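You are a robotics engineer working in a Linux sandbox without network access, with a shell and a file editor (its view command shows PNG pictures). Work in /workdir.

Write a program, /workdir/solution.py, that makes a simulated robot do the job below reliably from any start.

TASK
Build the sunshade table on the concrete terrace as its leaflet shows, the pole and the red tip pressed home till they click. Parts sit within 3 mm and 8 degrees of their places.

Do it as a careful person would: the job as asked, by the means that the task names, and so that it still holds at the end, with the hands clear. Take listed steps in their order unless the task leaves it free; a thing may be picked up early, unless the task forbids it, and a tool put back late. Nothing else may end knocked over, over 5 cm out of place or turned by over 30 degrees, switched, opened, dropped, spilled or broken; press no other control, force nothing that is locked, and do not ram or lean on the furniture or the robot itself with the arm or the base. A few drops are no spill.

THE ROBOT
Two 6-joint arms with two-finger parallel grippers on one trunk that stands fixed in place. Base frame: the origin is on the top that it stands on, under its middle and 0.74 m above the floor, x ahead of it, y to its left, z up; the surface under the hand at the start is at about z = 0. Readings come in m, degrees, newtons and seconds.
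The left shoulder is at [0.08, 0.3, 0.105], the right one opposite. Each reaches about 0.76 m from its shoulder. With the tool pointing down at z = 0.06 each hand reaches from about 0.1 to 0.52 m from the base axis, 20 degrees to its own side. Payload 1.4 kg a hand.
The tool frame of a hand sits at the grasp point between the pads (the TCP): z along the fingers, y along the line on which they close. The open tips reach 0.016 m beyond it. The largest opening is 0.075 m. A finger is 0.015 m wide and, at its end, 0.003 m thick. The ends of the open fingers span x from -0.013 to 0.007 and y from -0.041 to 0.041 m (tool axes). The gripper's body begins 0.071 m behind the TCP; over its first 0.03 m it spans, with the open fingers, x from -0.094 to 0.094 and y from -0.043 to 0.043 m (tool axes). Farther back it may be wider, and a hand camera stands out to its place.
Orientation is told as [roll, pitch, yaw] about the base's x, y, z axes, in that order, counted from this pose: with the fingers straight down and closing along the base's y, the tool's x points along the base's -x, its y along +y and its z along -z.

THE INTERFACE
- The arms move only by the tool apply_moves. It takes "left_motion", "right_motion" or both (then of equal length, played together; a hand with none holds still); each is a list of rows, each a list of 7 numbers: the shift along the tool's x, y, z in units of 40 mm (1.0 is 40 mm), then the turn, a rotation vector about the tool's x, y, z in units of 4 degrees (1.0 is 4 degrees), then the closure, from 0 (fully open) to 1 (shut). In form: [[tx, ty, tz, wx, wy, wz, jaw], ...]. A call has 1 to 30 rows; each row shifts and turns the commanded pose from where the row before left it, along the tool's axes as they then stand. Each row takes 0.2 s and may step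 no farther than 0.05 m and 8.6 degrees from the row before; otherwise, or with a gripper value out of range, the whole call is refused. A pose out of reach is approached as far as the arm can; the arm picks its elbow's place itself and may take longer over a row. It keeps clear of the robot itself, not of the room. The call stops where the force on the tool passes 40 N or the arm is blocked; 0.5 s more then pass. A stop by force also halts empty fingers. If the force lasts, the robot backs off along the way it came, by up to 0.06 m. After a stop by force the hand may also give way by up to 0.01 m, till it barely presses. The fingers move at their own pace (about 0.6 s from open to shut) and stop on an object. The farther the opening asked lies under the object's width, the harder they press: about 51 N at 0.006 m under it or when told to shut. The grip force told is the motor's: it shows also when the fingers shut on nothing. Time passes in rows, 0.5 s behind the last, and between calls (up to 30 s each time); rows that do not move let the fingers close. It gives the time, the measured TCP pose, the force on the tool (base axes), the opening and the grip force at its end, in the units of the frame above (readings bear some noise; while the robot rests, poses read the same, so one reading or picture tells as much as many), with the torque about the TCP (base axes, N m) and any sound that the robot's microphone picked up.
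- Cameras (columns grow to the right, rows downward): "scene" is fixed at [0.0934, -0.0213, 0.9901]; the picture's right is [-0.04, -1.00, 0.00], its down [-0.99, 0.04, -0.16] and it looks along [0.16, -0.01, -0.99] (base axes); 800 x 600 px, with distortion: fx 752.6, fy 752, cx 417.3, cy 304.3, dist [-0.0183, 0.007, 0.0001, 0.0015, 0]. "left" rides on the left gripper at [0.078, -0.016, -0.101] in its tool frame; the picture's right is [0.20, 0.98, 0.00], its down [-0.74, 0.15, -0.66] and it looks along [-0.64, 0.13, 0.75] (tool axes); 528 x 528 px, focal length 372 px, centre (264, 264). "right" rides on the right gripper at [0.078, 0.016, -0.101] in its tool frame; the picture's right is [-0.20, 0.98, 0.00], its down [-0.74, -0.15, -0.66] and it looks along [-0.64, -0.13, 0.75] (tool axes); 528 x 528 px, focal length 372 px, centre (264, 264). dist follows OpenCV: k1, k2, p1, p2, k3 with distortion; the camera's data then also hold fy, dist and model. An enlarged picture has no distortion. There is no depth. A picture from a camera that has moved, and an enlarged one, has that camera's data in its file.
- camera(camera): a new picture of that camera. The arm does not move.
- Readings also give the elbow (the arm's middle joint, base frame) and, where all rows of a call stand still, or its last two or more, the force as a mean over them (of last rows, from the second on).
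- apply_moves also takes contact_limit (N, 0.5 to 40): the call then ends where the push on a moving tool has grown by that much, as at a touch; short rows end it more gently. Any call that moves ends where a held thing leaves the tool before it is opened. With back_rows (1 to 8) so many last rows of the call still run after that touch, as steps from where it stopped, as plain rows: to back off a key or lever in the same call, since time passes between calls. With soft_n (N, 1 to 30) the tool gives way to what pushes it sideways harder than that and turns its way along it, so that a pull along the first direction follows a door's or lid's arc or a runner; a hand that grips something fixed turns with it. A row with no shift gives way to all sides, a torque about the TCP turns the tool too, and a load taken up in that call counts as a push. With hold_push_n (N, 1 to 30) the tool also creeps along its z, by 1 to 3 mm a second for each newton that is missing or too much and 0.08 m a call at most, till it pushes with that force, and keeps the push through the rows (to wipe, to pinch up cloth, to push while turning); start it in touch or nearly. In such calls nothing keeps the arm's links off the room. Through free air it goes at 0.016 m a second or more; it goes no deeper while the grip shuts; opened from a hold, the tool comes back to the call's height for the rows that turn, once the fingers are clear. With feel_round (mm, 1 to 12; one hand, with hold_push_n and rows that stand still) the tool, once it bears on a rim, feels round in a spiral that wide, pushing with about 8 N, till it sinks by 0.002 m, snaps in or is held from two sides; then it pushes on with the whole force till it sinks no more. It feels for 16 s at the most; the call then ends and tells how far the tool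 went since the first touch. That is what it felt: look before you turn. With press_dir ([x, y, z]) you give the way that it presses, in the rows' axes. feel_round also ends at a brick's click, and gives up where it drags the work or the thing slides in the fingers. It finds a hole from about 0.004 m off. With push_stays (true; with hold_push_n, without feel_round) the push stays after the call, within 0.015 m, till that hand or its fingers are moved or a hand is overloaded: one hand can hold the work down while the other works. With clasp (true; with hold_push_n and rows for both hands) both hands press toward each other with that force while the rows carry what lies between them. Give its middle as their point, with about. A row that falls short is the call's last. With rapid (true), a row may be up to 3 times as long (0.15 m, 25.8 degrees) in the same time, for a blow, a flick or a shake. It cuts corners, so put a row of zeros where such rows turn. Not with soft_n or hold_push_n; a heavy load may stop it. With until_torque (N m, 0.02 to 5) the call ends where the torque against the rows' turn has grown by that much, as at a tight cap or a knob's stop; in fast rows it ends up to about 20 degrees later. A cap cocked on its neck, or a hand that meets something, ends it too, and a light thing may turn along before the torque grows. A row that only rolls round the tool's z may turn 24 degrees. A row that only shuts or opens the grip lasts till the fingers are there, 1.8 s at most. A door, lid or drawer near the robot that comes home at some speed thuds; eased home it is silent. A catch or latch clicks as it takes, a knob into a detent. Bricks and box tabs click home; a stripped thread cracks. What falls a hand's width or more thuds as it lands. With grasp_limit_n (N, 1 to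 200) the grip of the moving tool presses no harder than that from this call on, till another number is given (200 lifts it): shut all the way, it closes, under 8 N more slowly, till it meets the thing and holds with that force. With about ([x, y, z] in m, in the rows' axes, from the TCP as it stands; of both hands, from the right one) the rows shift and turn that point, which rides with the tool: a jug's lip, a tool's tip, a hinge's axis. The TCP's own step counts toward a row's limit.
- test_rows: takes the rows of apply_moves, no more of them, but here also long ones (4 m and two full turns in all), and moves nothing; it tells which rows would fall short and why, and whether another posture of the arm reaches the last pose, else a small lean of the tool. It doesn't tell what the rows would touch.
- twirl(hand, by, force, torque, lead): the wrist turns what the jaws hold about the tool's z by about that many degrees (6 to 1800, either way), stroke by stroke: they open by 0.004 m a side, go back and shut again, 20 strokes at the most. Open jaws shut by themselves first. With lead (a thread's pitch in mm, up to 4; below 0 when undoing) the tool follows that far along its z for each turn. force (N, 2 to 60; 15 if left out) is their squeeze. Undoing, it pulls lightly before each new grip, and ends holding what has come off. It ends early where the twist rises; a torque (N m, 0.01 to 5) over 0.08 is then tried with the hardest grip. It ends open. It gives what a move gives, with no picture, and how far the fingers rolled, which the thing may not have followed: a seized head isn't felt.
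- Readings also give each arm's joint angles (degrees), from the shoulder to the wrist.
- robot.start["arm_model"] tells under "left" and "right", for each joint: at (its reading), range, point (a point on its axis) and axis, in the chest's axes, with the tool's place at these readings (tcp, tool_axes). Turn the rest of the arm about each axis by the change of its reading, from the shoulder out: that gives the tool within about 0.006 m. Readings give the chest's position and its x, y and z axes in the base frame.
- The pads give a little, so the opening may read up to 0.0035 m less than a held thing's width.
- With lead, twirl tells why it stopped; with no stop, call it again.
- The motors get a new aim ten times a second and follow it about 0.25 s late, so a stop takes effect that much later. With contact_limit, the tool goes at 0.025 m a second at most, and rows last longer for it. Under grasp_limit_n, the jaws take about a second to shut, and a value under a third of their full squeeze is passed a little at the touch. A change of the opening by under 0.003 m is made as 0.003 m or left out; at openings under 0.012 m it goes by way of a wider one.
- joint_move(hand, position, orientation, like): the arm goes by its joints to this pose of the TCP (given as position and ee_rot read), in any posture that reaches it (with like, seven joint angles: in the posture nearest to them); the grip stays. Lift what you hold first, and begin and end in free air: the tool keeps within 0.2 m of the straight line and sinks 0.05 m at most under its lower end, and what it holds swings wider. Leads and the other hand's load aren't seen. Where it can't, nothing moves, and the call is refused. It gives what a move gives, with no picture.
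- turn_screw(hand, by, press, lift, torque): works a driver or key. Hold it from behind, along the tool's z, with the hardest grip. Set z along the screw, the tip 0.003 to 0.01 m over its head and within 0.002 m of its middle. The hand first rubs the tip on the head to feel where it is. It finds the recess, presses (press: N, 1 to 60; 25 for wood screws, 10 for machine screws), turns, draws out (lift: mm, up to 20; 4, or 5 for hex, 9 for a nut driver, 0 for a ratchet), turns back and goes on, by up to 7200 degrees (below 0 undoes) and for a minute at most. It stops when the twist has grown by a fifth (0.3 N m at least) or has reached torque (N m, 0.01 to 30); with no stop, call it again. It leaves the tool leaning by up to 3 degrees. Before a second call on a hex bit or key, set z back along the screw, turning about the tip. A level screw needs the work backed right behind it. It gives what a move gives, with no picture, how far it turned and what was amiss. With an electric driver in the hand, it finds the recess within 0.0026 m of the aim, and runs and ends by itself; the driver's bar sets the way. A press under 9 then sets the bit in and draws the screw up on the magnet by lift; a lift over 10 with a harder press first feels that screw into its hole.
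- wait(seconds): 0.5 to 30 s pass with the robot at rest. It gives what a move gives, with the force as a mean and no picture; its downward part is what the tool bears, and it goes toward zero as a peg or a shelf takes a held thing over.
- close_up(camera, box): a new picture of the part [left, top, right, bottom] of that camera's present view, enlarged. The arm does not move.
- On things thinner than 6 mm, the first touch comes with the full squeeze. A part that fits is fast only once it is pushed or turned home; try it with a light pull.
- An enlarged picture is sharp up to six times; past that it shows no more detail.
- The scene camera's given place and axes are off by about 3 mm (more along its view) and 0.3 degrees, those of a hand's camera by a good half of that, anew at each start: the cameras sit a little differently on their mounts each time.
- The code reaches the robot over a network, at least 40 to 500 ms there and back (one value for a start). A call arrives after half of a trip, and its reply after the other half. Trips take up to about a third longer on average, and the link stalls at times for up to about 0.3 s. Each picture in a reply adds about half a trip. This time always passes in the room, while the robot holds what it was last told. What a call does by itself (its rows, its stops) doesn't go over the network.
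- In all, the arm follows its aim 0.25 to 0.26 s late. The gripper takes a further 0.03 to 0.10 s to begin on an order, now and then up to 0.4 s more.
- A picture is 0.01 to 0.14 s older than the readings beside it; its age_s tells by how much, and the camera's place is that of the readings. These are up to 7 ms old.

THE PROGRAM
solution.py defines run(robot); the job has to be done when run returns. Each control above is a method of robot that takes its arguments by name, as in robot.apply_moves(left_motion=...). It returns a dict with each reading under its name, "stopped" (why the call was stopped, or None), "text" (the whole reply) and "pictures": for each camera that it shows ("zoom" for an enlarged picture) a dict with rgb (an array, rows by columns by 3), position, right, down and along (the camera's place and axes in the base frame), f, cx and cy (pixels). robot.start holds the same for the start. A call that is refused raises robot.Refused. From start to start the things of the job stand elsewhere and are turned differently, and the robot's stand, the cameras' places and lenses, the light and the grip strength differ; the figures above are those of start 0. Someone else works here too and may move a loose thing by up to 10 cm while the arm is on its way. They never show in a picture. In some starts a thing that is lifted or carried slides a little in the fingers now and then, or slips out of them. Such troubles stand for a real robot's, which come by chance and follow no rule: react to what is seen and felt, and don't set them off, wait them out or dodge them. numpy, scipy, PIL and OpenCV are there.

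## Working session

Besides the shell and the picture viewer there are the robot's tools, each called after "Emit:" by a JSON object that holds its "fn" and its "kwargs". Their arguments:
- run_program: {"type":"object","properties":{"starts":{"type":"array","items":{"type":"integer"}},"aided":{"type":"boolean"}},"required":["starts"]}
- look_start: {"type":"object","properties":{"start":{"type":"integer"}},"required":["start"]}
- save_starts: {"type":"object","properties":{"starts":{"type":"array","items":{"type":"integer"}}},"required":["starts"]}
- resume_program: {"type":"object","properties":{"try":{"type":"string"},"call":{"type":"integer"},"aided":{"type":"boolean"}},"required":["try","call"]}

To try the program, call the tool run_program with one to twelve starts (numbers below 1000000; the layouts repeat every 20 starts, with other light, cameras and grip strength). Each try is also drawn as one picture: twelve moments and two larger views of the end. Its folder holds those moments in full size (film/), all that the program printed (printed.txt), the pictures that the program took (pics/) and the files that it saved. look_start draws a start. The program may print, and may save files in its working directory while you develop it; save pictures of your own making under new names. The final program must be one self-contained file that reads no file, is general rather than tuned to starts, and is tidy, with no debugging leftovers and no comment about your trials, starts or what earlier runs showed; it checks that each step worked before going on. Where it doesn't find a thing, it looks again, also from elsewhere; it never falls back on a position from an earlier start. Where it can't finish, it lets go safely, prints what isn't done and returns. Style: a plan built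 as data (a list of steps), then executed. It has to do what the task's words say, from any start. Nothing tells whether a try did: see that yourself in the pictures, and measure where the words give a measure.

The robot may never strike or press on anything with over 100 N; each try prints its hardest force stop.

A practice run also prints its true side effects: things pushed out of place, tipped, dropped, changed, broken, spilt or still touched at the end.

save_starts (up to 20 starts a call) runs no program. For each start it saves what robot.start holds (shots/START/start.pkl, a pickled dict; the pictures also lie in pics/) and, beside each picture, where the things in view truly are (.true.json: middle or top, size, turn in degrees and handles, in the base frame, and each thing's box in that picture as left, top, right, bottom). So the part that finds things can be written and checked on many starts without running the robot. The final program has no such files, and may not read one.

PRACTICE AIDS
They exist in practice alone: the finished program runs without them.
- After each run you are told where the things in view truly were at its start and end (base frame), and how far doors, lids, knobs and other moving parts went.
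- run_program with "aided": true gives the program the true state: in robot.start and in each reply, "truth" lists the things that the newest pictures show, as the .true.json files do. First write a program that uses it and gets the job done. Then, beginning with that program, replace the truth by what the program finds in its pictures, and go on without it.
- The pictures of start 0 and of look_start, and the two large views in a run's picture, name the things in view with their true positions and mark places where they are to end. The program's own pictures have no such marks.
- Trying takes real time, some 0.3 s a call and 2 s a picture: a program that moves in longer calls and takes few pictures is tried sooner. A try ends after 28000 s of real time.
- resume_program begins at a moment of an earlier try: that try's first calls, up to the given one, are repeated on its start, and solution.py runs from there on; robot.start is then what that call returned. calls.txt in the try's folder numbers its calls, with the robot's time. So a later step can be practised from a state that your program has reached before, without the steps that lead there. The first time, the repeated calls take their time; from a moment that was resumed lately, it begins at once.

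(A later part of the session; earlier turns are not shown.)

```bash
cd /workdir; cat src/40_chain.py src/42_arm.py src/50_room.py
```

```text
# ---------------------------------------------------------------- arms

class Chain:
    """An arm's kinematics.  Joints: azimuth, three pitches, side swing and roll."""

    def __init__(self, start, hand):
        model, used = start['arm_model'][hand], [0, 1, 3, 4, 5, 6]
        chest = pose(np.transpose(start['chest axes']), start['chest position'])
        point = carry(chest, np.array(model['point'])[used])
        axis = np.array(model['axis'])[used] @ chest[:3, :3].T
        tool = chest @ pose(turn(turn_of(np.transpose(model['tool_axes']))), model['tcp'])
        wrist = point[4] + axis[4] * np.dot(point[5] - point[4], axis[4])
        self.foot = np.r_[point[0, :2], point[1, 2]]
        self.ledge = norm(point[1] - self.foot)
        self.links = norm(np.diff([point[1], point[2], point[3], wrist], axis=0))
        self.reach = (tool[:3, 3] - wrist) @ tool[:3, :3] * [1, 0, 1]
        self.home = self.joints(tool)
        sense = np.sign((self.jacobian(self.home)[3:].T * axis).sum(1))
        travel = (np.array(model['range']) - np.array(model['at'])[:, None])[used] * DEG
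        self.low, self.high = np.sort(self.home[:, None] + sense[:, None] * travel).T
        self.low[[2, 5]], self.high[5] = (12 * DEG, -112 * DEG), 112 * DEG

    def frames(self, q):
        """Frames at the shoulder, elbow, forearm's end, wrist and TCP, each with z along its link."""
        plane = about(2, q[..., 0])
        place, out = self.foot + plane[..., 0] * self.ledge, []
        for i, length in enumerate(self.links):
            axes = plane @ about(1, q[..., 1:i + 2].sum(-1))
            out.append(pose(axes, place))
            place = place + axes[..., 2] * length
        axes = axes @ about(0, q[..., 4])
        out.append(pose(axes, place))
        axes = axes @ about(2, q[..., 5])
        return out + [pose(axes, place + axes @ self.reach)]

    def tool(self, q):
        return self.frames(q)[-1]

    def joints(self, tool):
        """The joint angles for tool poses; the elbow is straight where they lie too far."""
        wrist = tool[..., :3, 3] - tool[..., :3, :3] @ self.reach - self.foot
        azimuth = heading(wrist)
        axes = about(2, -azimuth) @ tool[..., :3, :3]
        side = -np.arcsin(np.clip(axes[..., 1, 2], -1, 1))
        pitch = np.arctan2(axes[..., 0, 2], axes[..., 2, 2]) % (2 * np.pi)
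        roll = np.arctan2(axes[..., 1, 0], axes[..., 1, 1])
        a, b, c = self.links
        out = norm(wrist[..., :2]) - self.ledge - c * np.sin(pitch)
        up = wrist[..., 2] - c * np.cos(pitch)
        elbow = np.arccos(np.clip((out ** 2 + up ** 2 - a * a - b * b) / (2 * a * b), -1, 1))
        lean = np.arctan2(out, up) - np.arctan2(b * np.sin(elbow), a + b * np.cos(elbow))
        return np.stack([azimuth, lean, elbow, pitch - lean - elbow, side, roll], -1)

    def jacobian(self, q):
        shoulder, elbow, forearm, wrist, tool = self.frames(q)
        axes = np.array([EZ] + [shoulder[:3, 1]] * 3 + [wrist[:3, 0], wrist[:3, 2]])
        points = np.array([self.foot] + [f[:3, 3] for f in (shoulder, elbow, forearm, wrist, wrist)])
        return np.vstack([np.cross(axes, tool[:3, 3] - points).T, axes.T])

    def slack(self, q):
        """How far the joint that is nearest to an end of its range lies from it."""
        return np.minimum(q - self.low, self.high - q).min(-1)

    def outreach(self, q):
        """How far the wrist lies before the arm's own axis; near that axis the arm swings about."""
        return self.ledge + np.sin(np.cumsum(q[..., 1:4], -1)) @ self.links

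    def usable(self, q, care=1):
        """Whether postures keep off the joints' ends, full stretch and the arm's own axis."""
        spare = np.minimum.reduce([self.slack(q), q[..., 1] + 52 * DEG, 77 * DEG - abs(q[..., 4])])
        return (spare > care * 7 * DEG) & (self.outreach(q) > 0.085 + care * 0.015)


def ball_row(a, b, radius, spacing):
    """Balls from a to b, all in mm."""
    n = int(np.ceil(norm(np.subtract(b, a)) / spacing)) + 1
    return np.c_[np.linspace(a, b, n), np.full(n, radius)] * MM


JAW = 75 * MM
FINGER = np.vstack([ball_row((back + r, r, z), (front - r, r, z), r, 1.5 * r + 3) for z, back, front, r in (
    (14, -8, 7, 2), (9, -12, 7, 2.6), (2, -18, 7, 3.4), (-6, -25, 7.5, 4.2), (-16, -34, 8, 5.2),
    (-28, -47, 9, 7), (-41, -68, 9, 9.5), (-57, -96, 10, 13))])
PALM = np.vstack([ball_row((-81, y, -71), (-3, y, -71), 14, 20) for y in (-29, 0, 29)] + [
    ball_row((-45, 0, -105), (-45, 0, -180), 32, 25), ball_row((-72, 0, -100), (-72, 0, -100), 24, 1),
    ball_row((-10, 0, -125), (66, 0, -116), 10, 13)])
LINKS = (ball_row((0, 0, 70), (0, 0, 264), 40, 45),
         np.vstack([ball_row((-5, 0, -5), (-45, 0, 5), 52, 50), ball_row((-58, 0, 25), (0, 0, 252), 38, 40)]),
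         np.vstack([ball_row((0, 0, 30), (0, 0, 30), 38, 1), ball_row((-35, 0, 74), (-62, 0, 74), 36, 30)]))
# The fingers, and their ends most of all, may come closer to the work than the rest of an arm.
NIMBLE = np.r_[np.ones(sum(map(len, LINKS)) + len(PALM) + 1), np.tile(np.where(FINGER[:, 2] > 0, 6, 2.5), 2)]
STIFFNESS = np.array([80, 80, 80, 10, 10, 10])
BACKLASH = 0.14 * DEG
TOUCH = 2.0
# Expected size of an arm's errors: base pose, joint zeros, camera mount, backlash.
DOUBT = np.r_[np.array([15, 8, 8]) * MM, np.full(3, 1 * DEG), np.array([0.6, 0.5, 0.5, 4, 3, 3]) * DEG,
              np.full(3, 2 * MM), np.full(3, 0.2 * DEG), 0.4]


class Arm:
    """One arm: turns readings into true poses, and true poses into rows."""

    def __init__(self, robot, hand):
        self.robot, self.hand, self.chain = robot, hand, Chain(robot.start, hand)
        self.aim = self.reading = tool_reading(robot.start, hand)
        self.bracket = inverse(self.reading) @ camera_reading(robot.start['pictures'][hand])
        self.q = self.chain.joints(self.reading)
        self.column = ball_row((0, 0, -60), (0, 0, 5), 58, 70) + np.r_[self.chain.foot, 0]
        self.lag, self.closure, self.width, self.wrench = 0.0, 0.0, JAW, np.zeros(6)
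        self.held, self.in_hand, self.clicked = None, None, False
        self.white, self.sightings, self.drift, self.stops = np.ones(3), [], np.eye(4), []
        self.believe(np.zeros(len(DOUBT)))

    def believe(self, errors):
        self.errors, self.base = errors, twist(errors[:6])
        self.offsets, self.mount = errors[6:12], self.bracket @ twist(errors[12:18])

    def calibrate(self, camera, pivot, covariance):
        """Adds a camera pose measured round a pivot, and fits the arm's errors to all such."""
        noise = np.diag(np.r_[np.full(3, 0.4 * MM), np.full(3, 0.08 * DEG)] ** 2)
        weight = np.linalg.cholesky(np.linalg.inv(covariance + noise)).T
        self.sightings.append((self.q, self.lag, camera, pivot, weight))
        q, lag, camera, pivot, weight = map(np.array, zip(*self.sightings))

        def misfit(x):
            self.believe(x * DOUBT)
            off = inverse(pivot) @ self.tool_at(q, lag) @ self.mount @ inverse(camera) @ pivot
            return np.r_[(weight @ np.c_[off[:, :3, 3], turn_of(off[:, :3, :3])][..., None]).ravel(), x]

        self.drift = np.eye(4)
        self.believe(DOUBT * least_squares(misfit, self.errors / DOUBT, loss='soft_l1', f_scale=2, max_nfev=12).x)

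    def frames(self, q, lag=0.0):
        q = q + self.offsets + np.multiply.outer(lag * (1 + self.errors[18]), np.eye(6)[0])
        return [self.drift @ self.base @ frame for frame in self.chain.frames(q)]

    def tool_at(self, q, lag=0.0):
        return self.frames(q, lag)[-1]

    @property
    def tool(self):
        return self.tool_at(self.q, self.lag)

    def solve(self, tool):
        return self.chain.joints(inverse(self.drift @ self.base) @ tool) - self.offsets

    def balls(self, q, width, load=np.zeros((0, 3))):
        """Centres and radii of balls round the arm, and round a load's points in the tool's frame."""
        frames, finger = self.frames(q), FINGER + [0, width / 2, 0, 0]
        camera = np.r_[self.mount[:3, 3] - 13 * MM * self.mount[:3, 2], 20 * MM]
        hand = np.vstack([PALM, camera, finger, finger * [1, -1, 1, 1], np.c_[load, np.zeros(len(load))]])
        groups = [*zip(frames, LINKS), (frames[-1], hand)]
        return (np.concatenate([carry(frame, balls[:, :3]) for frame, balls in groups], -2),
                np.concatenate([balls[:, 3] for _, balls in groups]))

    def load(self):
        return carry(self.in_hand, self.held.shape.skin) if self.held else np.zeros((0, 3))

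    def body(self, q=None):
        centres, radii = self.balls(self.q if q is None else q, self.width)
        return Balls(np.vstack([np.c_[centres, radii], self.column]))

    def note(self, reading):
        q = self.chain.joints(reading)
        self.lag = np.clip(self.lag + self.q[0] - q[0], -BACKLASH, BACKLASH)
        self.reading, self.q = reading, q
        if self.held:
            self.held.pose = self.tool @ self.in_hand

    def hold(self, thing):
        self.held, self.in_hand = thing, inverse(self.tool) @ thing.pose

    def look(self, point=None, span=None):
        """A picture from the hand's camera once it is still, enlarged round a point if one is given."""
        for _ in range(3):
            before, whole = self.reading, View(self.robot.start['pictures'][self.hand], self.tool @ self.mount)
            picture = photograph(self.robot, self.hand, whole, point, span)
            self.note(camera_reading(picture) @ inverse(self.bracket))
            if norm((self.reading - before)[:3, 3]) < 0.8 * MM and abs(self.reading - before).max() < 0.5 * DEG:
                break
        return View(picture, self.tool @ self.mount, self.white)

    def trust(self, view):
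        """Takes a fitted view of its own camera as the truth about where the hand is just now."""
        self.drift = view.pose @ inverse(self.tool @ self.mount) @ self.drift

    def send(self, aims, **options):
        """Plays rows that lead the commanded pose through the aims, which are in the readings' terms."""
        for first in range(0, len(aims), 30):
            path = np.array([self.aim, *aims[first:first + 30]])
            steps = inverse(path[:-1]) @ path[1:]
            rows = np.c_[steps[:, :3, 3] / 0.04, turn_of(steps[:, :3, :3]) / (4 * DEG), np.full(len(steps), self.closure)]
            try:
                reply = self.robot.apply_moves(**{self.hand + '_motion': rows.tolist()}, **options)
            except self.robot.Refused as refusal:
                raise Trouble('the %s arm refused a move: %s' % (self.hand, refusal))
            self.aim, self.width = path[-1], reply[self.hand + '_grip_width']
            self.wrench = np.r_[reply[self.hand + '_wrist_force'], reply[self.hand + '_ft_torque']]
            self.clicked |= any(sound in reply['text'].lower() for sound in ('click', 'snap'))
            self.note(tool_reading(reply, self.hand))
            heard(reply)  #D
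            if reply['stopped'] or 'out of reach' in reply['text']:
                self.aim = self.reading
                self.stops.append(self.q)
                raise Trouble('the %s arm was stopped: %s' % (self.hand, reply['stopped'] or 'out of reach'))

    def straight(self, aim, pace=20 * MM):
        """Aims that take the commanded pose straight to the last of them."""
        move, swing = aim[:3, 3] - self.aim[:3, 3], turn_of(self.aim[:3, :3].T @ aim[:3, :3])
        n = 1 + int(max(norm(move) / pace, norm(swing) / (5 * DEG)))
        share = np.arange(1, n + 1)[:, None] / n
        return pose(self.aim[:3, :3] @ turn(share * swing), self.aim[:3, 3] + share * move)

    def nudge(self, move, swing=np.zeros(3), point=np.zeros(3), pace=10 * MM):
        """Shifts the commanded pose and turns it about a point of the tool's frame."""
        pivot = pose(place=carry(self.aim, point[None])[0])
        self.send(self.straight(pivot @ twist(np.r_[move, swing]) @ inverse(pivot) @ self.aim, pace))

    def miss(self, goal, point):
        """What a point of the tool's frame lacks of where a goal pose has it, and the turn that the tool lacks."""
        return carry(goal - self.tool, point[None])[0], turn_of(goal[:3, :3] @ self.tool[:3, :3].T)

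    def settle(self, goal, point=np.zeros(3), across=1.5 * MM, askew=1 * DEG):
        """Goes to a pose through free air, and works off what the soft joints leave of the move."""
        for count in range(7):
            move, swing = self.miss(goal, point)
            if norm(move[:2]) < across and abs(move[2]) < 3 * MM and norm(swing) < askew:
                break
            gain = 0.75 if count else 1
            self.nudge(gain * move, gain * swing * (norm(swing) > 0.7 * askew), point)

    def glide(self, goal, point=np.zeros(3), across=1 * MM, step=6 * MM, snug=False):
        """Goes up or down to a pose in steps, each only while a point of the tool keeps to the plumb line.

        Gives the height that is left: more than a millimetre or so if something is in the way.
        With snug, the held part is in a close fit, and is wriggled where it sticks.
        """
        way = np.sign(self.miss(goal, point)[0][2])
        least, unanswered, waited, pushes = np.inf, 0.0, 0, [5, 3.5, 2.5] * snug
        for _ in range(200):
            move, swing = self.miss(goal, point)
            left = way * move[2]
            trace('glide', move / MM, swing / DEG, self.wrench[:3])  #D
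            if left < least - 0.7 * MM:
                least, unanswered = left, 0.0
            if left < 1 * MM:
                break
            if unanswered > 22 * MM or unanswered > 5 * MM and -way * self.wrench[2] > 4 + way:
                self.relax(way * TOUCH)
                if left < 3 * MM or not pushes:
                    break
                self.wriggle(point, way * pushes.pop())
                move, unanswered = self.miss(goal, point)[0], 0.0
                log('  wriggled from %.1f to' % (left / MM), move / MM)  #D
                if way * move[2] < left - 1.5 * MM:
                    goal, pushes = shift(*-move[:2]) @ goal, [5, 3.5, 2.5]
                continue
            waited = 0 if norm(move[:2]) < across * (1 + 0.15 * waited) else waited + 1
            advance = 0 if waited else np.clip(left, 1.5 * MM, step)
            unanswered += advance
            self.nudge(np.r_[0.75 * move[:2], way * advance], 0.3 * swing * (norm(swing) > 0.7 * DEG), point)
        return left

    def straining(self, aim, wrenches):
        """Aims, from a given one, at which the soft joints give the tool so much more force and torque."""
        return self.chain.tool(self.chain.joints(aim) + wrenches @ self.chain.jacobian(self.q) / STIFFNESS)

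    def pushing(self, aim, forces, point):
        return self.straining(aim, np.concatenate([forces, np.cross(self.reading[:3, :3] @ point, forces)], -1))

    def relax(self, push=0.0):
        """Takes the strain out of the joints, but for a push up or down, so that the hand stays put when it comes free."""
        for _ in range(3):
            self.send([self.aim] * 4)
            trace('relax', self.wrench[:3], self.wrench[3:] * 10, self.tool[:3, 3] / MM)  #D
            excess = self.wrench + push * np.eye(6)[2]
            self.send(self.straight(self.straining(self.aim, 0.9 * excess)))
            if norm(excess[:3]) < 5:
                break

    def wriggle(self, point, push):
        """Pushes a point of the tool up or down with a force that leans every way in turn."""
        beat = np.arange(1, 23)
        lean = 0.65 * abs(push) * np.clip(np.minimum(beat - 1, 22 - beat) / 3, 0, 1)
        more = (push - np.sign(push) * TOUCH) * np.minimum(beat / 3, 1)
        self.send(self.pushing(self.aim, np.c_[lean * np.cos(beat * np.pi / 4), lean * np.sin(beat * np.pi / 4), more], point))
        self.relax(np.sign(push) * TOUCH)

    def press(self, point, most):
        """Presses a point of the tool straight down, harder and harder till something clicks; tells whether it did."""
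        slack, start = self.straining(self.aim, self.wrench * [0.5, 0.5, 1, 0.5, 0.5, 0.5]), self.tool[2, 3]
        for force in np.arange(6, most + 1, 3):
            self.send(self.straight(self.pushing(slack, -force * EZ, point), 4 * MM))
            trace('press', force, self.tool[:3, 3] / MM, self.wrench[:3])  #D
            if self.clicked or self.tool[2, 3] < start - 18 * MM:
                break
        self.relax()
        return self.clicked

    def follow(self, route):
        """Goes through free air by a list of joint angles."""
        qs = np.vstack([np.linspace(a, b, 2 + int(abs(b - a).max() / (0.3 * DEG)))[1:]
                        for a, b in zip(route, route[1:])])
        tools = self.chain.tool(qs)
        steps = inverse(tools[:-1]) @ tools[1:]
        effort = np.maximum(norm(steps[:, :3, 3]) / (28 * MM), norm(turn_of(steps[:, :3, :3])) / (5.5 * DEG))
        effort = np.r_[0, np.cumsum(effort)]
        inner = np.linspace(0, effort[-1], 3 + int(effort[-1]))[1:-1]
        marks = np.r_[inner[0] / 2, inner, (inner[-1] + effort[-1]) / 2]
        self.drift = np.eye(4)
        aims = tools[np.searchsorted(effort, marks)]
        self.send([*self.straight(aims[0]), *aims[1:], tools[-1]])

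    def open(self, width):
        self.held, self.closure = None, np.clip(1 - width / JAW, 0, 1)
        self.send([self.aim])

    def shut(self, force):
        self.closure, self.clicked = 1.0, False
        self.send([self.aim], grasp_limit_n=force)


def photograph(robot, camera, whole, point, span):
    """A camera's picture; with a point, the part of its whole view that spans so much round it."""
    if point is not None:
        half = max(whole.size[0] / 12, 0.5 * span * whole.focal / norm(point - whole.eye))
        half = np.minimum(half * whole.size / whole.size[1], whole.size / 2)
        middle = np.clip(whole.pixels(point), half, whole.size - half)
        box = [int(v) for v in np.r_[middle - half, middle + half]]
        return robot.close_up(camera=camera, box=box)['pictures']['zoom']
    return robot.camera(camera=camera)['pictures'][camera]


# ---------------------------------------------------------------- planning

LEVER = np.array([0.4, 0.4, 0.35, 0.28, 0.2, 0.1])
SIGHT = unit(np.array([0, -0.38, 1]))


class Room:
    """What the arms have to keep clear of, and ways through it."""

    def __init__(self, arms):
        self.arms, self.fixed, self.parts, self.bounds = arms, [], [], []
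        self.random = np.random.default_rng(0)

    def things(self):
        return self.fixed + [part for part in self.parts if part.pose is not None]

    def blockers(self):
        return self.things() + [arm.body() for arm in self.arms]

    def other(self, arm):
        return self.arms[1 - self.arms.index(arm)]

    def gap(self, arm, q, width=None, load=None, skip=(), close=(), partner=None):
        """The arm's clearance at each of the joint angles q: from things, itself and the other arm.

        close are things that the fingers may all but touch.
        partner is a list of joint angles that the other arm may have; left out, it stays as it is.
        """
        centres, radii = arm.balls(q, arm.width if width is None else width, arm.load() if load is None else load)
        low, high = centres.min((0, 1)), centres.max((0, 1))
        reach = ((low + high)[None, None] / 2, norm(high - low) / 2 + 80 * MM)
        nimble = np.r_[NIMBLE, np.ones(len(radii) - len(NIMBLE))]
        gaps = [thing.gap(centres, radii, nimble if thing in close else 1) for thing in self.things() + self.bounds
                if thing is not arm.held and thing not in skip and thing.gap(*reach)[0] < 10 * MM]
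        coarse = np.flatnonzero((radii > 12 * MM) | (np.arange(len(radii)) % 6 == 0))
        centres, radii = centres[:, coarse], radii[coarse]
        other = self.other(arm)
        for angles in [other.q] if partner is None else partner:
            body = other.body(angles)
            keep = (body.radii > 12 * MM) | (np.arange(len(body.radii)) % 6 == 0)
            gaps.append(apart(centres, radii, body.centres[keep], body.radii[keep]) - 15 * MM)
        upper, hand = len(LINKS[0]), sum(map(len, LINKS))
        for near in (centres[:, :upper], radii[:upper] + 6 * MM), (arm.column[:, :3], arm.column[:, 3] + 30 * MM):
            gaps.append(3 * apart(centres[:, hand:], radii[hand:], *near))
        return np.min([*gaps, arm.chain.outreach(q) - 45 * MM], 0)

    def route(self, arm, goal, margin):
        """A list of joint angles that leads the arm to the goal, by two trees that grow together."""
        ends = np.array([arm.q, goal])
        spare = self.gap(arm, ends) - 3 * MM

        def free(a, b):
            q = np.linspace(a, b, 2 + int(norm((b - a) * LEVER) / (10 * MM)))
            need = np.minimum(margin, (spare + 0.15 * norm((q[:, None] - ends) * LEVER)).min(1))
            return q, np.logical_and.accumulate(self.gap(arm, q) >= need)

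        def grow(tree, target):
            near = min(tree, key=lambda way: norm((way[-1] - target) * LEVER))
            q, clear = free(near[-1], target)
            if clear.sum() > 2 or clear.all():
                tree.append(near + [target if clear.all() else q[clear][-2]])
            return clear.all()

        trees = [[ends[0]]], [[ends[1]]]
        low, high = arm.chain.low + 8 * DEG, arm.chain.high - 8 * DEG
        joined = grow(trees[0], goal)
        for count in range(500):
            if joined:
                break
            spread = min(0.05 + 0.004 * count, 0.3) / LEVER
            target = ends[0] + self.random.random() * (goal - ends[0]) + self.random.normal(0, spread)
            grow(trees[count % 2], np.clip(target, low, high))
            joined = grow(trees[1 - count % 2], trees[count % 2][-1][-1])
        if not joined:
            raise Trouble('no free way for the %s arm' % arm.hand)
        way = trees[0][-1] + trees[1][-1][-2::-1]
        for _ in range(25 if len(way) > 2 else 0):
            i, j = np.sort(self.random.choice(len(way) - 1, 2, replace=False))
            a, b = (way[k] + self.random.random() * (way[k + 1] - way[k]) for k in (i, j))
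            if free(a, b)[1].all():
                way = way[:i + 1] + [a, b] + way[j + 1:]
        return way

    def travel(self, arm, goal, margin=18 * MM):
        if abs(goal - arm.q).max() > 1.5 * DEG:
            arm.follow(self.route(arm, goal, margin))

    def outlooks(self, arm, point, distances, margin, partner=None):
        """Free joint angles from which the hand's camera sees a point past the fingers, and its poses."""
        yaw, pitch, side, roll = self.random.uniform((-90, 85, -55, -110), (90, 205, 55, 110), (30000, 4)).T * DEG
        axes = about(2, heading(point - arm.chain.foot) + yaw) @ about(1, pitch) @ about(0, side) @ about(2, roll)
        axes = axes @ arm.mount[:3, :3]
        cameras = pose(axes, point - self.random.uniform(*distances, (len(axes), 1)) * (axes @ SIGHT))
        q = arm.solve(cameras @ inverse(arm.mount))
        keep = np.flatnonzero(arm.chain.usable(q) & (cameras[:, 2, 3] > point[2] + 10 * MM))
        if len(keep):
            cells = np.rint(4 * unit(cameras[keep, :3, 3] - point) + 4).astype(int) @ [81, 9, 1]
            keep = keep[np.argsort(np.bincount(cells)[cells] * self.random.random(len(keep)))[:700]]
            keep = keep[self.gap(arm, q[keep], partner=partner) > margin]
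        return q[keep], cameras[keep]


def apart(centres, radii, others, other_radii):
    """The least clearance of each set of balls from other balls."""
    squares = ((centres ** 2).sum(-1)[..., None] + (others ** 2).sum(-1)[..., None, :]
               - 2 * centres @ np.swapaxes(others, -1, -2))
    return (np.sqrt(np.maximum(squares, 0)) - radii[:, None] - other_radii).min((-2, -1))
```

```bash
cd /workdir; cat src/60_setup.py src/65_find.py
```

```text
# ---------------------------------------------------------------- getting ready

class Bench:
    """The robot at its work place: finds the site, and calibrates cameras and arms on the terrace."""

    def __init__(self, robot):
        self.robot = robot
        self.arms = [Arm(robot, hand) for hand in HANDS]
        self.room = Room(self.arms)
        self.terrace, self.board = Thing('terrace', TERRACE), Thing('board', BOARD)
        self.leaflet = Thing('leaflet', LEAFLET_ROOM)
        picture = robot.start['pictures']['scene']
        self.scene = View(picture, camera_reading(picture))
        self.rests = {}
        self.room.parts = [Part(step.kind) for step in PLAN]

    def look(self, point=None, span=None):
        """A picture from the scene camera, enlarged round a point if one is given."""
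        view = View(photograph(self.robot, 'scene', self.scene, point, span), self.scene.pose, self.scene.white)
        if point is None:
            self.scene = view
        return view

    def find_site(self):
        """Finds board, terrace and leaflet in the last scene picture; tells whether it shows them."""
        view, pair = self.scene, [self.terrace, self.board]
        bodies = [arm.body() for arm in self.arms]
        rough = search([view], pair, shift(0.3) @ spin(np.arange(-75, 76, 3) * DEG),
                       lattice(6 * MM, (0.18, 0.24, 0)), [])[0][1]
        self.terrace.pose = self.board.pose = search([view], pair, rough @ spin(np.arange(-2, 3) * DEG),
                                                     lattice(1.5 * MM, (8 * MM, 8 * MM, 0)), bodies)[0][1]
        fit([view], pair, [play(pair, self.board.pose, (10, 10, 0), (0, 0, 3)), play([view], view.pose, 4, 0.3)],
            pair + bodies)
        site = self.board.pose
        leaning = site @ shift(0.175) @ spin(np.arange(-8, 9) * DEG) @ pose(about(1, -LEAFLET_SLOPE))
        self.leaflet.pose = search([view], [Thing('leaflet', LEAFLET)], leaning,
                                   lattice(3 * MM, (0.04, 0.16, 0), site[:3, :3]), bodies)[0][1]
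        self.room.fixed = [self.terrace, self.board, self.leaflet, Thing('table', TABLE, np.eye(4)),
                           Thing('stand', STAND, site), Thing('poolside', POOLSIDE, site),
                           Thing('other leaflet', OTHER_LEAFLET, site)]
        self.room.fixed += [Thing('peg', PEG, site @ shift(*np.array(at) * MM)) for at in PEGS]
        self.room.bounds = [Thing('boom', BOOM, np.eye(4)), Thing('wall', WALL, site)]
        self.room.bounds += [Thing('foot', ARM_FOOT, pose(place=arm.chain.foot * [1, 0.9, 0])) for arm in self.arms]
        return support([view], self.board, pair + bodies)[0] > 0.5

    def choose_rests(self):
        """Three postures for each arm: each hides little of the table, least of all what those before hide."""
        spots = np.transpose(combine(np.arange(0.12, 0.6, 0.03), np.arange(-0.42, 0.43, 0.03), 0.02))
        spots = np.vstack([spots, *(carry(self.held_by_board(k), k.shape.skin[::25]) for k in (POLE, TABLE_TOP))])
        spots = spots[self.scene.shows(spots, [])]
        for arm in self.arms:
            side = np.sign(arm.chain.foot[1])
            q = np.transpose(combine(side * np.arange(0, 141, 10), (-42, -20, 5, 30), (55, 80, 105, 125), (30, 80), 0, 0)) * DEG
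            q = q[arm.chain.usable(q) & (self.room.gap(arm, q, partner=[]) > 35 * MM)]
            wrists = arm.frames(q)[3][:, :3, 3]
            bother = 1.5 * abs(side * q[:, 0] - 40 * DEG) + 4 * norm(wrists - arm.chain.foot - 0.2 * EZ)
            hidden = np.array([arm.body(angles).hides(self.scene.eye, spots) for angles in q])
            weight, self.rests[arm] = np.exp(-norm(spots - self.terrace.middle) / 0.3), []
            for _ in range(3):
                best = np.argmin(hidden @ weight + bother)
                self.rests[arm].append(q[best])
                weight = weight * np.where(hidden[best], 8, 0.8)

    def rest(self, *arms, choice=0, margin=18 * MM):
        for arm in arms or self.arms:
            self.room.travel(arm, self.rests[arm][choice], margin)

    def whiten(self, view):
        """The colour cast of a view's camera, from the board."""
        spots = np.transpose(combine(np.arange(-100, 121, 20) * MM, np.arange(-290, 291, 20) * MM, 6 * MM))
        spots = carry(self.board.pose, spots)
        x, y = view.pixels(spots[view.shows(spots, self.room.blockers())]).astype(int).T
        return view.rgb[y, x] / BOARD_COLOUR

    def calibrate(self, arm):
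        """Looks at the terrace from many sides and fits the arm's errors to what it sees."""
        pair, tried, casts = [self.terrace, self.board], [], []
        for count in range(16):
            known = len(arm.sightings)
            margin = (22 if known > 1 else 45) * MM
            q, cameras = self.room.outlooks(arm, self.terrace.middle, (0.2, 0.4) if known > 1 else (0.27, 0.33), margin)
            steep = unit(cameras[:, :3, 3] - self.terrace.middle)[:, 2]
            q, steep = q[steep > 0.5], steep[steep > 0.5]
            if not len(q):
                continue
            if known:
                merit = norm((q[:, None] - np.array(tried)) * [1.5, 1, 1, 1, 1, 0.7]).min(1)
            else:
                merit = steep - norm(q[:, 4:]) + self.room.random.normal(0, 0.1 * count, len(q))
            tried.append(q[merit.argmax()])
            self.room.travel(arm, tried[-1], margin)
            view, blockers = arm.look(), self.room.blockers()
            span = (40, 20, 15)[known] * MM if known < 3 else 10 * MM
            swings = self.terrace.pose @ spin(np.arange(-6, 7, 2) * DEG * (1 if known < 2 else 0.3))
            found = search([view], pair, swings, lattice(span / 14, (span, span, span / 5), view.pose[:3, :3]), blockers)
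            view.pose = self.terrace.pose @ inverse(found[0][1]) @ view.pose
            fit([view], [self.terrace], [play([view], self.terrace.pose, 10, 3)], blockers, (6, 4, 3))
            covariance = fit([view], pair, [play([view], self.terrace.pose, 10, 3)], blockers, (5, 3, 2, 2))
            edges, _, seen = support([view], self.terrace, blockers)
            off = inverse(self.terrace.pose) @ arm.tool @ arm.mount @ inverse(view.pose) @ self.terrace.pose  #D
            log('cal', arm.hand, arm.q / DEG, 'edges %.2f %d' % (edges, seen), 'pred', off[:3, 3] / MM, turn_of(off[:3, :3]) / DEG)  #D
            if edges > 0.65 and seen > 150:
                arm.calibrate(view.pose, self.terrace.pose, covariance)
                casts.append(self.whiten(view))
            else:  #D
                snap('cal', [view], pair, blockers)  #D
            if len(arm.sightings) == 9:
                break
        if len(arm.sightings) < 5:
            raise Trouble('the %s camera does not make out the terrace' % arm.hand)
        arm.white = np.median(np.vstack(casts), 0)
        log('errors', arm.errors[:3] / MM, arm.errors[3:12] / DEG, arm.errors[12:15] / MM, arm.errors[15:18] / DEG, arm.errors[18], arm.white)  #D

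    def prepare(self):
        for arm in self.arms:
            arm.send(arm.straight(shift(z=65 * MM) @ arm.aim @ pose(about(1, -15 * DEG))))
        for _ in range(2):
            self.look()
            if self.find_site():
                break
        unknown = [Thing('clutter', CLUTTER, np.eye(4)), Thing('pole', POLE.shape, self.held_by_board(POLE))]
        self.room.bounds += unknown
        self.choose_rests()
        self.rest(margin=40 * MM)
        self.look()
        if not self.find_site():
            raise Trouble('the terrace is not to be seen')
        self.scene.white = np.median(self.whiten(self.scene), 0)
        snap('site', [self.scene], [self.terrace, self.board, Thing('l', LEAFLET, self.leaflet.pose)], self.room.blockers())  #D
        unknown[1].pose = self.held_by_board(POLE)
        self.room.bounds += unknown
        for choice in range(3):
            self.rest(choice=choice, margin=40 * MM)
            if self.follow_terrace():
                break
        self.board.pose = self.terrace.pose
        self.rest(margin=40 * MM)
        for arm in self.arms:
            self.calibrate(arm)
            self.rest(arm)
        del self.room.bounds[-2:]

    def held_by_board(self, kind):
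        return self.board.pose @ shift(*np.array(kind.holder) * MM)

    def built(self):
        return [part for part in self.room.parts if part.seat is not None]

    def ground(self, point):
        """The height of the surface under a point."""
        for slab in self.terrace, self.board:
            x, y, _ = carry(inverse(slab.pose), point[None])[0]
            if slab.shape.low[0] < x < slab.shape.high[0] and slab.shape.low[1] < y < slab.shape.high[1]:
                return slab.shape.high[2]
        return 0.0

    def follow_terrace(self):
        """Finds the terrace anew, with all that is built on it: where it was, or round there in the whole picture."""
        terrace, before = self.terrace, self.terrace.pose
        blockers = [b for b in self.room.blockers() if b is not terrace]
        if self.scene.shows(carry(before, terrace.shape.fixed_edges[:, :3]), blockers).mean() < 0.3:
            return False
        for wide in False, True:
            if wide:
                terrace.pose = search([self.look()], [terrace], before @ spin(np.arange(-40, 41, 2) * DEG),
                                      lattice(3 * MM, (0.12, 0.12, 0)), blockers)[0][1]
            view = self.look(terrace.middle, 0.19)
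            terrace.pose = search([view], [terrace], terrace.pose @ spin(np.arange(-3, 4) * DEG),
                                  lattice(1 * MM, (8 * MM, 8 * MM, 0)), blockers)[0][1]
            fit([view], [terrace], [play([terrace], terrace.pose, (3, 3, 0), (0, 0, 2))], blockers)
            edges, _, seen = support([view], terrace, blockers)
            log('terrace', (inverse(before) @ terrace.pose)[:3, 3] / MM, '%.1f deg %.2f %d' % (heading((inverse(before) @ terrace.pose)[:, 0]) / DEG, edges, seen))  #D
            if edges > 0.5 and seen > 60:
                for part in self.built():
                    part.pose = terrace.pose @ part.seat
                return True
            snap('terrace', [view], [terrace], blockers)  #D
        terrace.pose = before
        return False


# ---------------------------------------------------------------- finding the parts

class Finder:
    """Keeps the parts' poses up to date."""

    def __init__(self, bench):
        self.bench, self.room, self.ransacked = bench, bench.room, False

    def others(self, part):
        return [thing for thing in self.room.blockers() if thing is not part]

    def loose(self):
        """The parts that lie about, the largest first."""
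        parts = [part for part in self.room.parts if part.seat is None and all(a.held is not part for a in self.room.arms)]
        return sorted(parts, key=lambda part: -part.shape.radius)

    def borne_out(self, views, part, least, colour=0.25):
        """The share of a part's edges that show; 0 if it is too small, or if little more and little colour show."""
        edges, colours, seen = support(views, part, self.room.blockers())
        log('  support', part.name, '%.2f %.2f %d' % (edges, colours, seen))  #D
        return edges * (seen > 15 and edges > least and edges + colours > least + colour)

    def blots(self, view, part):
        """The pixels round which a view has most of a part's colour, leaving out what is known."""
        likeness = view.likeness(part.shape.colours[-1][0]).copy()
        known = [t for t in self.room.things() if t is not part and t.name not in SURFACES]
        for thing in known:
            corners = view.pixels(carry(thing.pose, thing.shape.skin)).clip(-9999, 9999).astype('i4')
            cv2.fillConvexPoly(likeness, cv2.convexHull(corners), 0)
        ray = view.eye - view.on_level(view.centre, 0)
        size = part.shape.radius * view.focal / norm(ray) * np.sqrt(unit(ray)[2])
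        heat, blots = cv2.GaussianBlur(likeness, (0, 0), 0.6 * size), []
        for _ in range(40):
            _, peak, _, pixel = cv2.minMaxLoc(heat)
            if peak < 0.15 or len(blots) == 4:
                break
            cv2.circle(heat, pixel, int(2 * size), 0, -1)
            point = view.on_level(np.array(pixel), 15 * MM)[None]
            if CLUTTER.distance(point)[0] < 0.15 and view.shows(point, [arm.body() for arm in self.room.arms])[0]:
                blots.append(np.array(pixel))
        return blots

    def poses_at(self, view, part, pixel):
        """A part's poses at rest that have the middle of its colour at a pixel."""
        frames = part.resting()
        centres = carry(frames, part.shape.colours[-1][1]).mean(1)
        levels = [z + self.bench.ground(view.on_level(pixel, z + 3 * MM)) for z in centres[:, 2]]
        return pose(place=np.array([view.on_level(pixel, z) for z in levels]) - centres) @ frames

    def guesses(self, view, part):
        """The likeliest poses of a part that lies about in a whole view."""
        blockers, found = self.others(part), []
        if part.kind.holder:
            wide = lattice(3 * MM, (0.24, 0.42, 0))
            for level in 0, BOARD.high[2]:
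                found += search([view], [part], shift(0.33, 0, level) @ part.resting(), wide, blockers)[:2]
        else:
            reach = 6 * MM + 0.3 * part.shape.radius
            for pixel in self.blots(view, part):
                near = lattice(reach / 6, (reach, reach, 0))
                found += search([view], [part], self.poses_at(view, part, pixel), near, blockers)[:1]
        return [frame for _, frame in sorted(found, key=lambda entry: -entry[0])[:3]]

    def refine(self, view, part, frames, reach):
        """Fits a part that lies about to a close view, starting from the best of some poses."""
        blockers = self.others(part)
        part.pose = search([view], [part], frames, lattice(1 * MM, (reach, reach, 0)), blockers)[0][1]
        if part.kind.period > 10:
            part.pose = search([view], [part], part.rockings(), lattice(0.6 * MM, (3 * MM,) * 3), blockers)[0][1]
        fit([view], [part], part.leeway((3, 3, 1), 2), self.room.blockers())

    def examine(self, camera, part, guess, on_holder=False):
        """Takes an enlarged picture round a guess and fits the part to it; gives the fit's merit, 0 if it is not there."""
        part.pose = guess
        view = camera.look(part.middle, part.size + 40 * MM)
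        if on_holder:
            self.refine(view, part, [guess], 2 * MM)
        else:
            pixel = view.pixels(carry(guess, part.shape.colours[-1][1]).mean(0))
            self.refine(view, part, self.poses_at(view, part, pixel), 10 * MM)
        snap('find ' + part.name, [view], [part], self.room.blockers(), (part.middle, 0.5 * part.size + 0.015))  #D
        in_sight = view.shows(carry(part.pose, part.shape.skin), self.others(part)).mean()
        return self.borne_out([view], part, 0.7 if part.kind.holder else 0.5, 0.55) * in_sight * (in_sight > 0.4)

    def seek(self, camera, view, part):
        """Looks for a part on its holder, if it has one, and then all over a whole view."""
        if part.kind.holder:
            home = self.bench.held_by_board(part.kind)
            if view.shows(carry(home, part.shape.skin), self.others(part)).mean() < 0.4:
                return
            if self.examine(camera, part, home, on_holder=True):
                return
        part.pose, found = None, [(0, None)]
        for guess in self.guesses(view, part):
            found.append((self.examine(camera, part, guess), part.pose))
            if found[-1][0] > 0.68:
                break
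        part.pose = max(found, key=lambda entry: entry[0])[1]

    def sweep(self, camera):
        """Looks with one camera for the parts that are missing, and drops those that have gone."""
        view = camera.look()
        if camera is self.bench:
            self.bench.follow_terrace()
            for part in self.loose():
                if part.pose is not None:
                    edges, colours, seen = support([view], part, self.room.blockers())
                    if seen > 30 and (colours < 0.3 or edges + colours < 0.8):
                        log('gone', part.name, '%.2f %.2f %d' % (edges, colours, seen))  #D
                        part.pose = None
        for part in self.loose():
            if part.pose is None:
                self.seek(camera, view, part)
                compare(self.bench, part)  #D

    def survey(self, kind):
        """Brings all poses up to date, looking again from elsewhere for what is missing; gives the parts of a kind."""
        bench = self.bench

        def found():
            return [part for part in self.loose() if part.kind is kind and part.pose is not None]

        def content():
            return all(part.pose is not None for part in self.loose()) or self.ransacked and found()

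        for choice in range(3):
            bench.rest(choice=choice)
            self.sweep(bench)
            if content():
                return found()
        for y, x in zip(*combine((0.3, -0.3, 0.1, -0.1, 0.48, -0.48), (0.22, 0.45))):
            arm, spot = bench.arms[int(y < 0)], np.array([x, y, 0])
            bench.rest(self.room.other(arm))
            q, cameras = self.room.outlooks(arm, spot, (0.28, 0.4), 30 * MM)
            if len(q):
                self.room.travel(arm, q[unit(cameras[:, :3, 3] - spot)[:, 2].argmax()])
                self.sweep(arm)
            if content():
                break
        self.ransacked = True
        bench.rest()
        if not found():
            raise Trouble('the %s is nowhere to be seen' % kind.name)
        return found()
```

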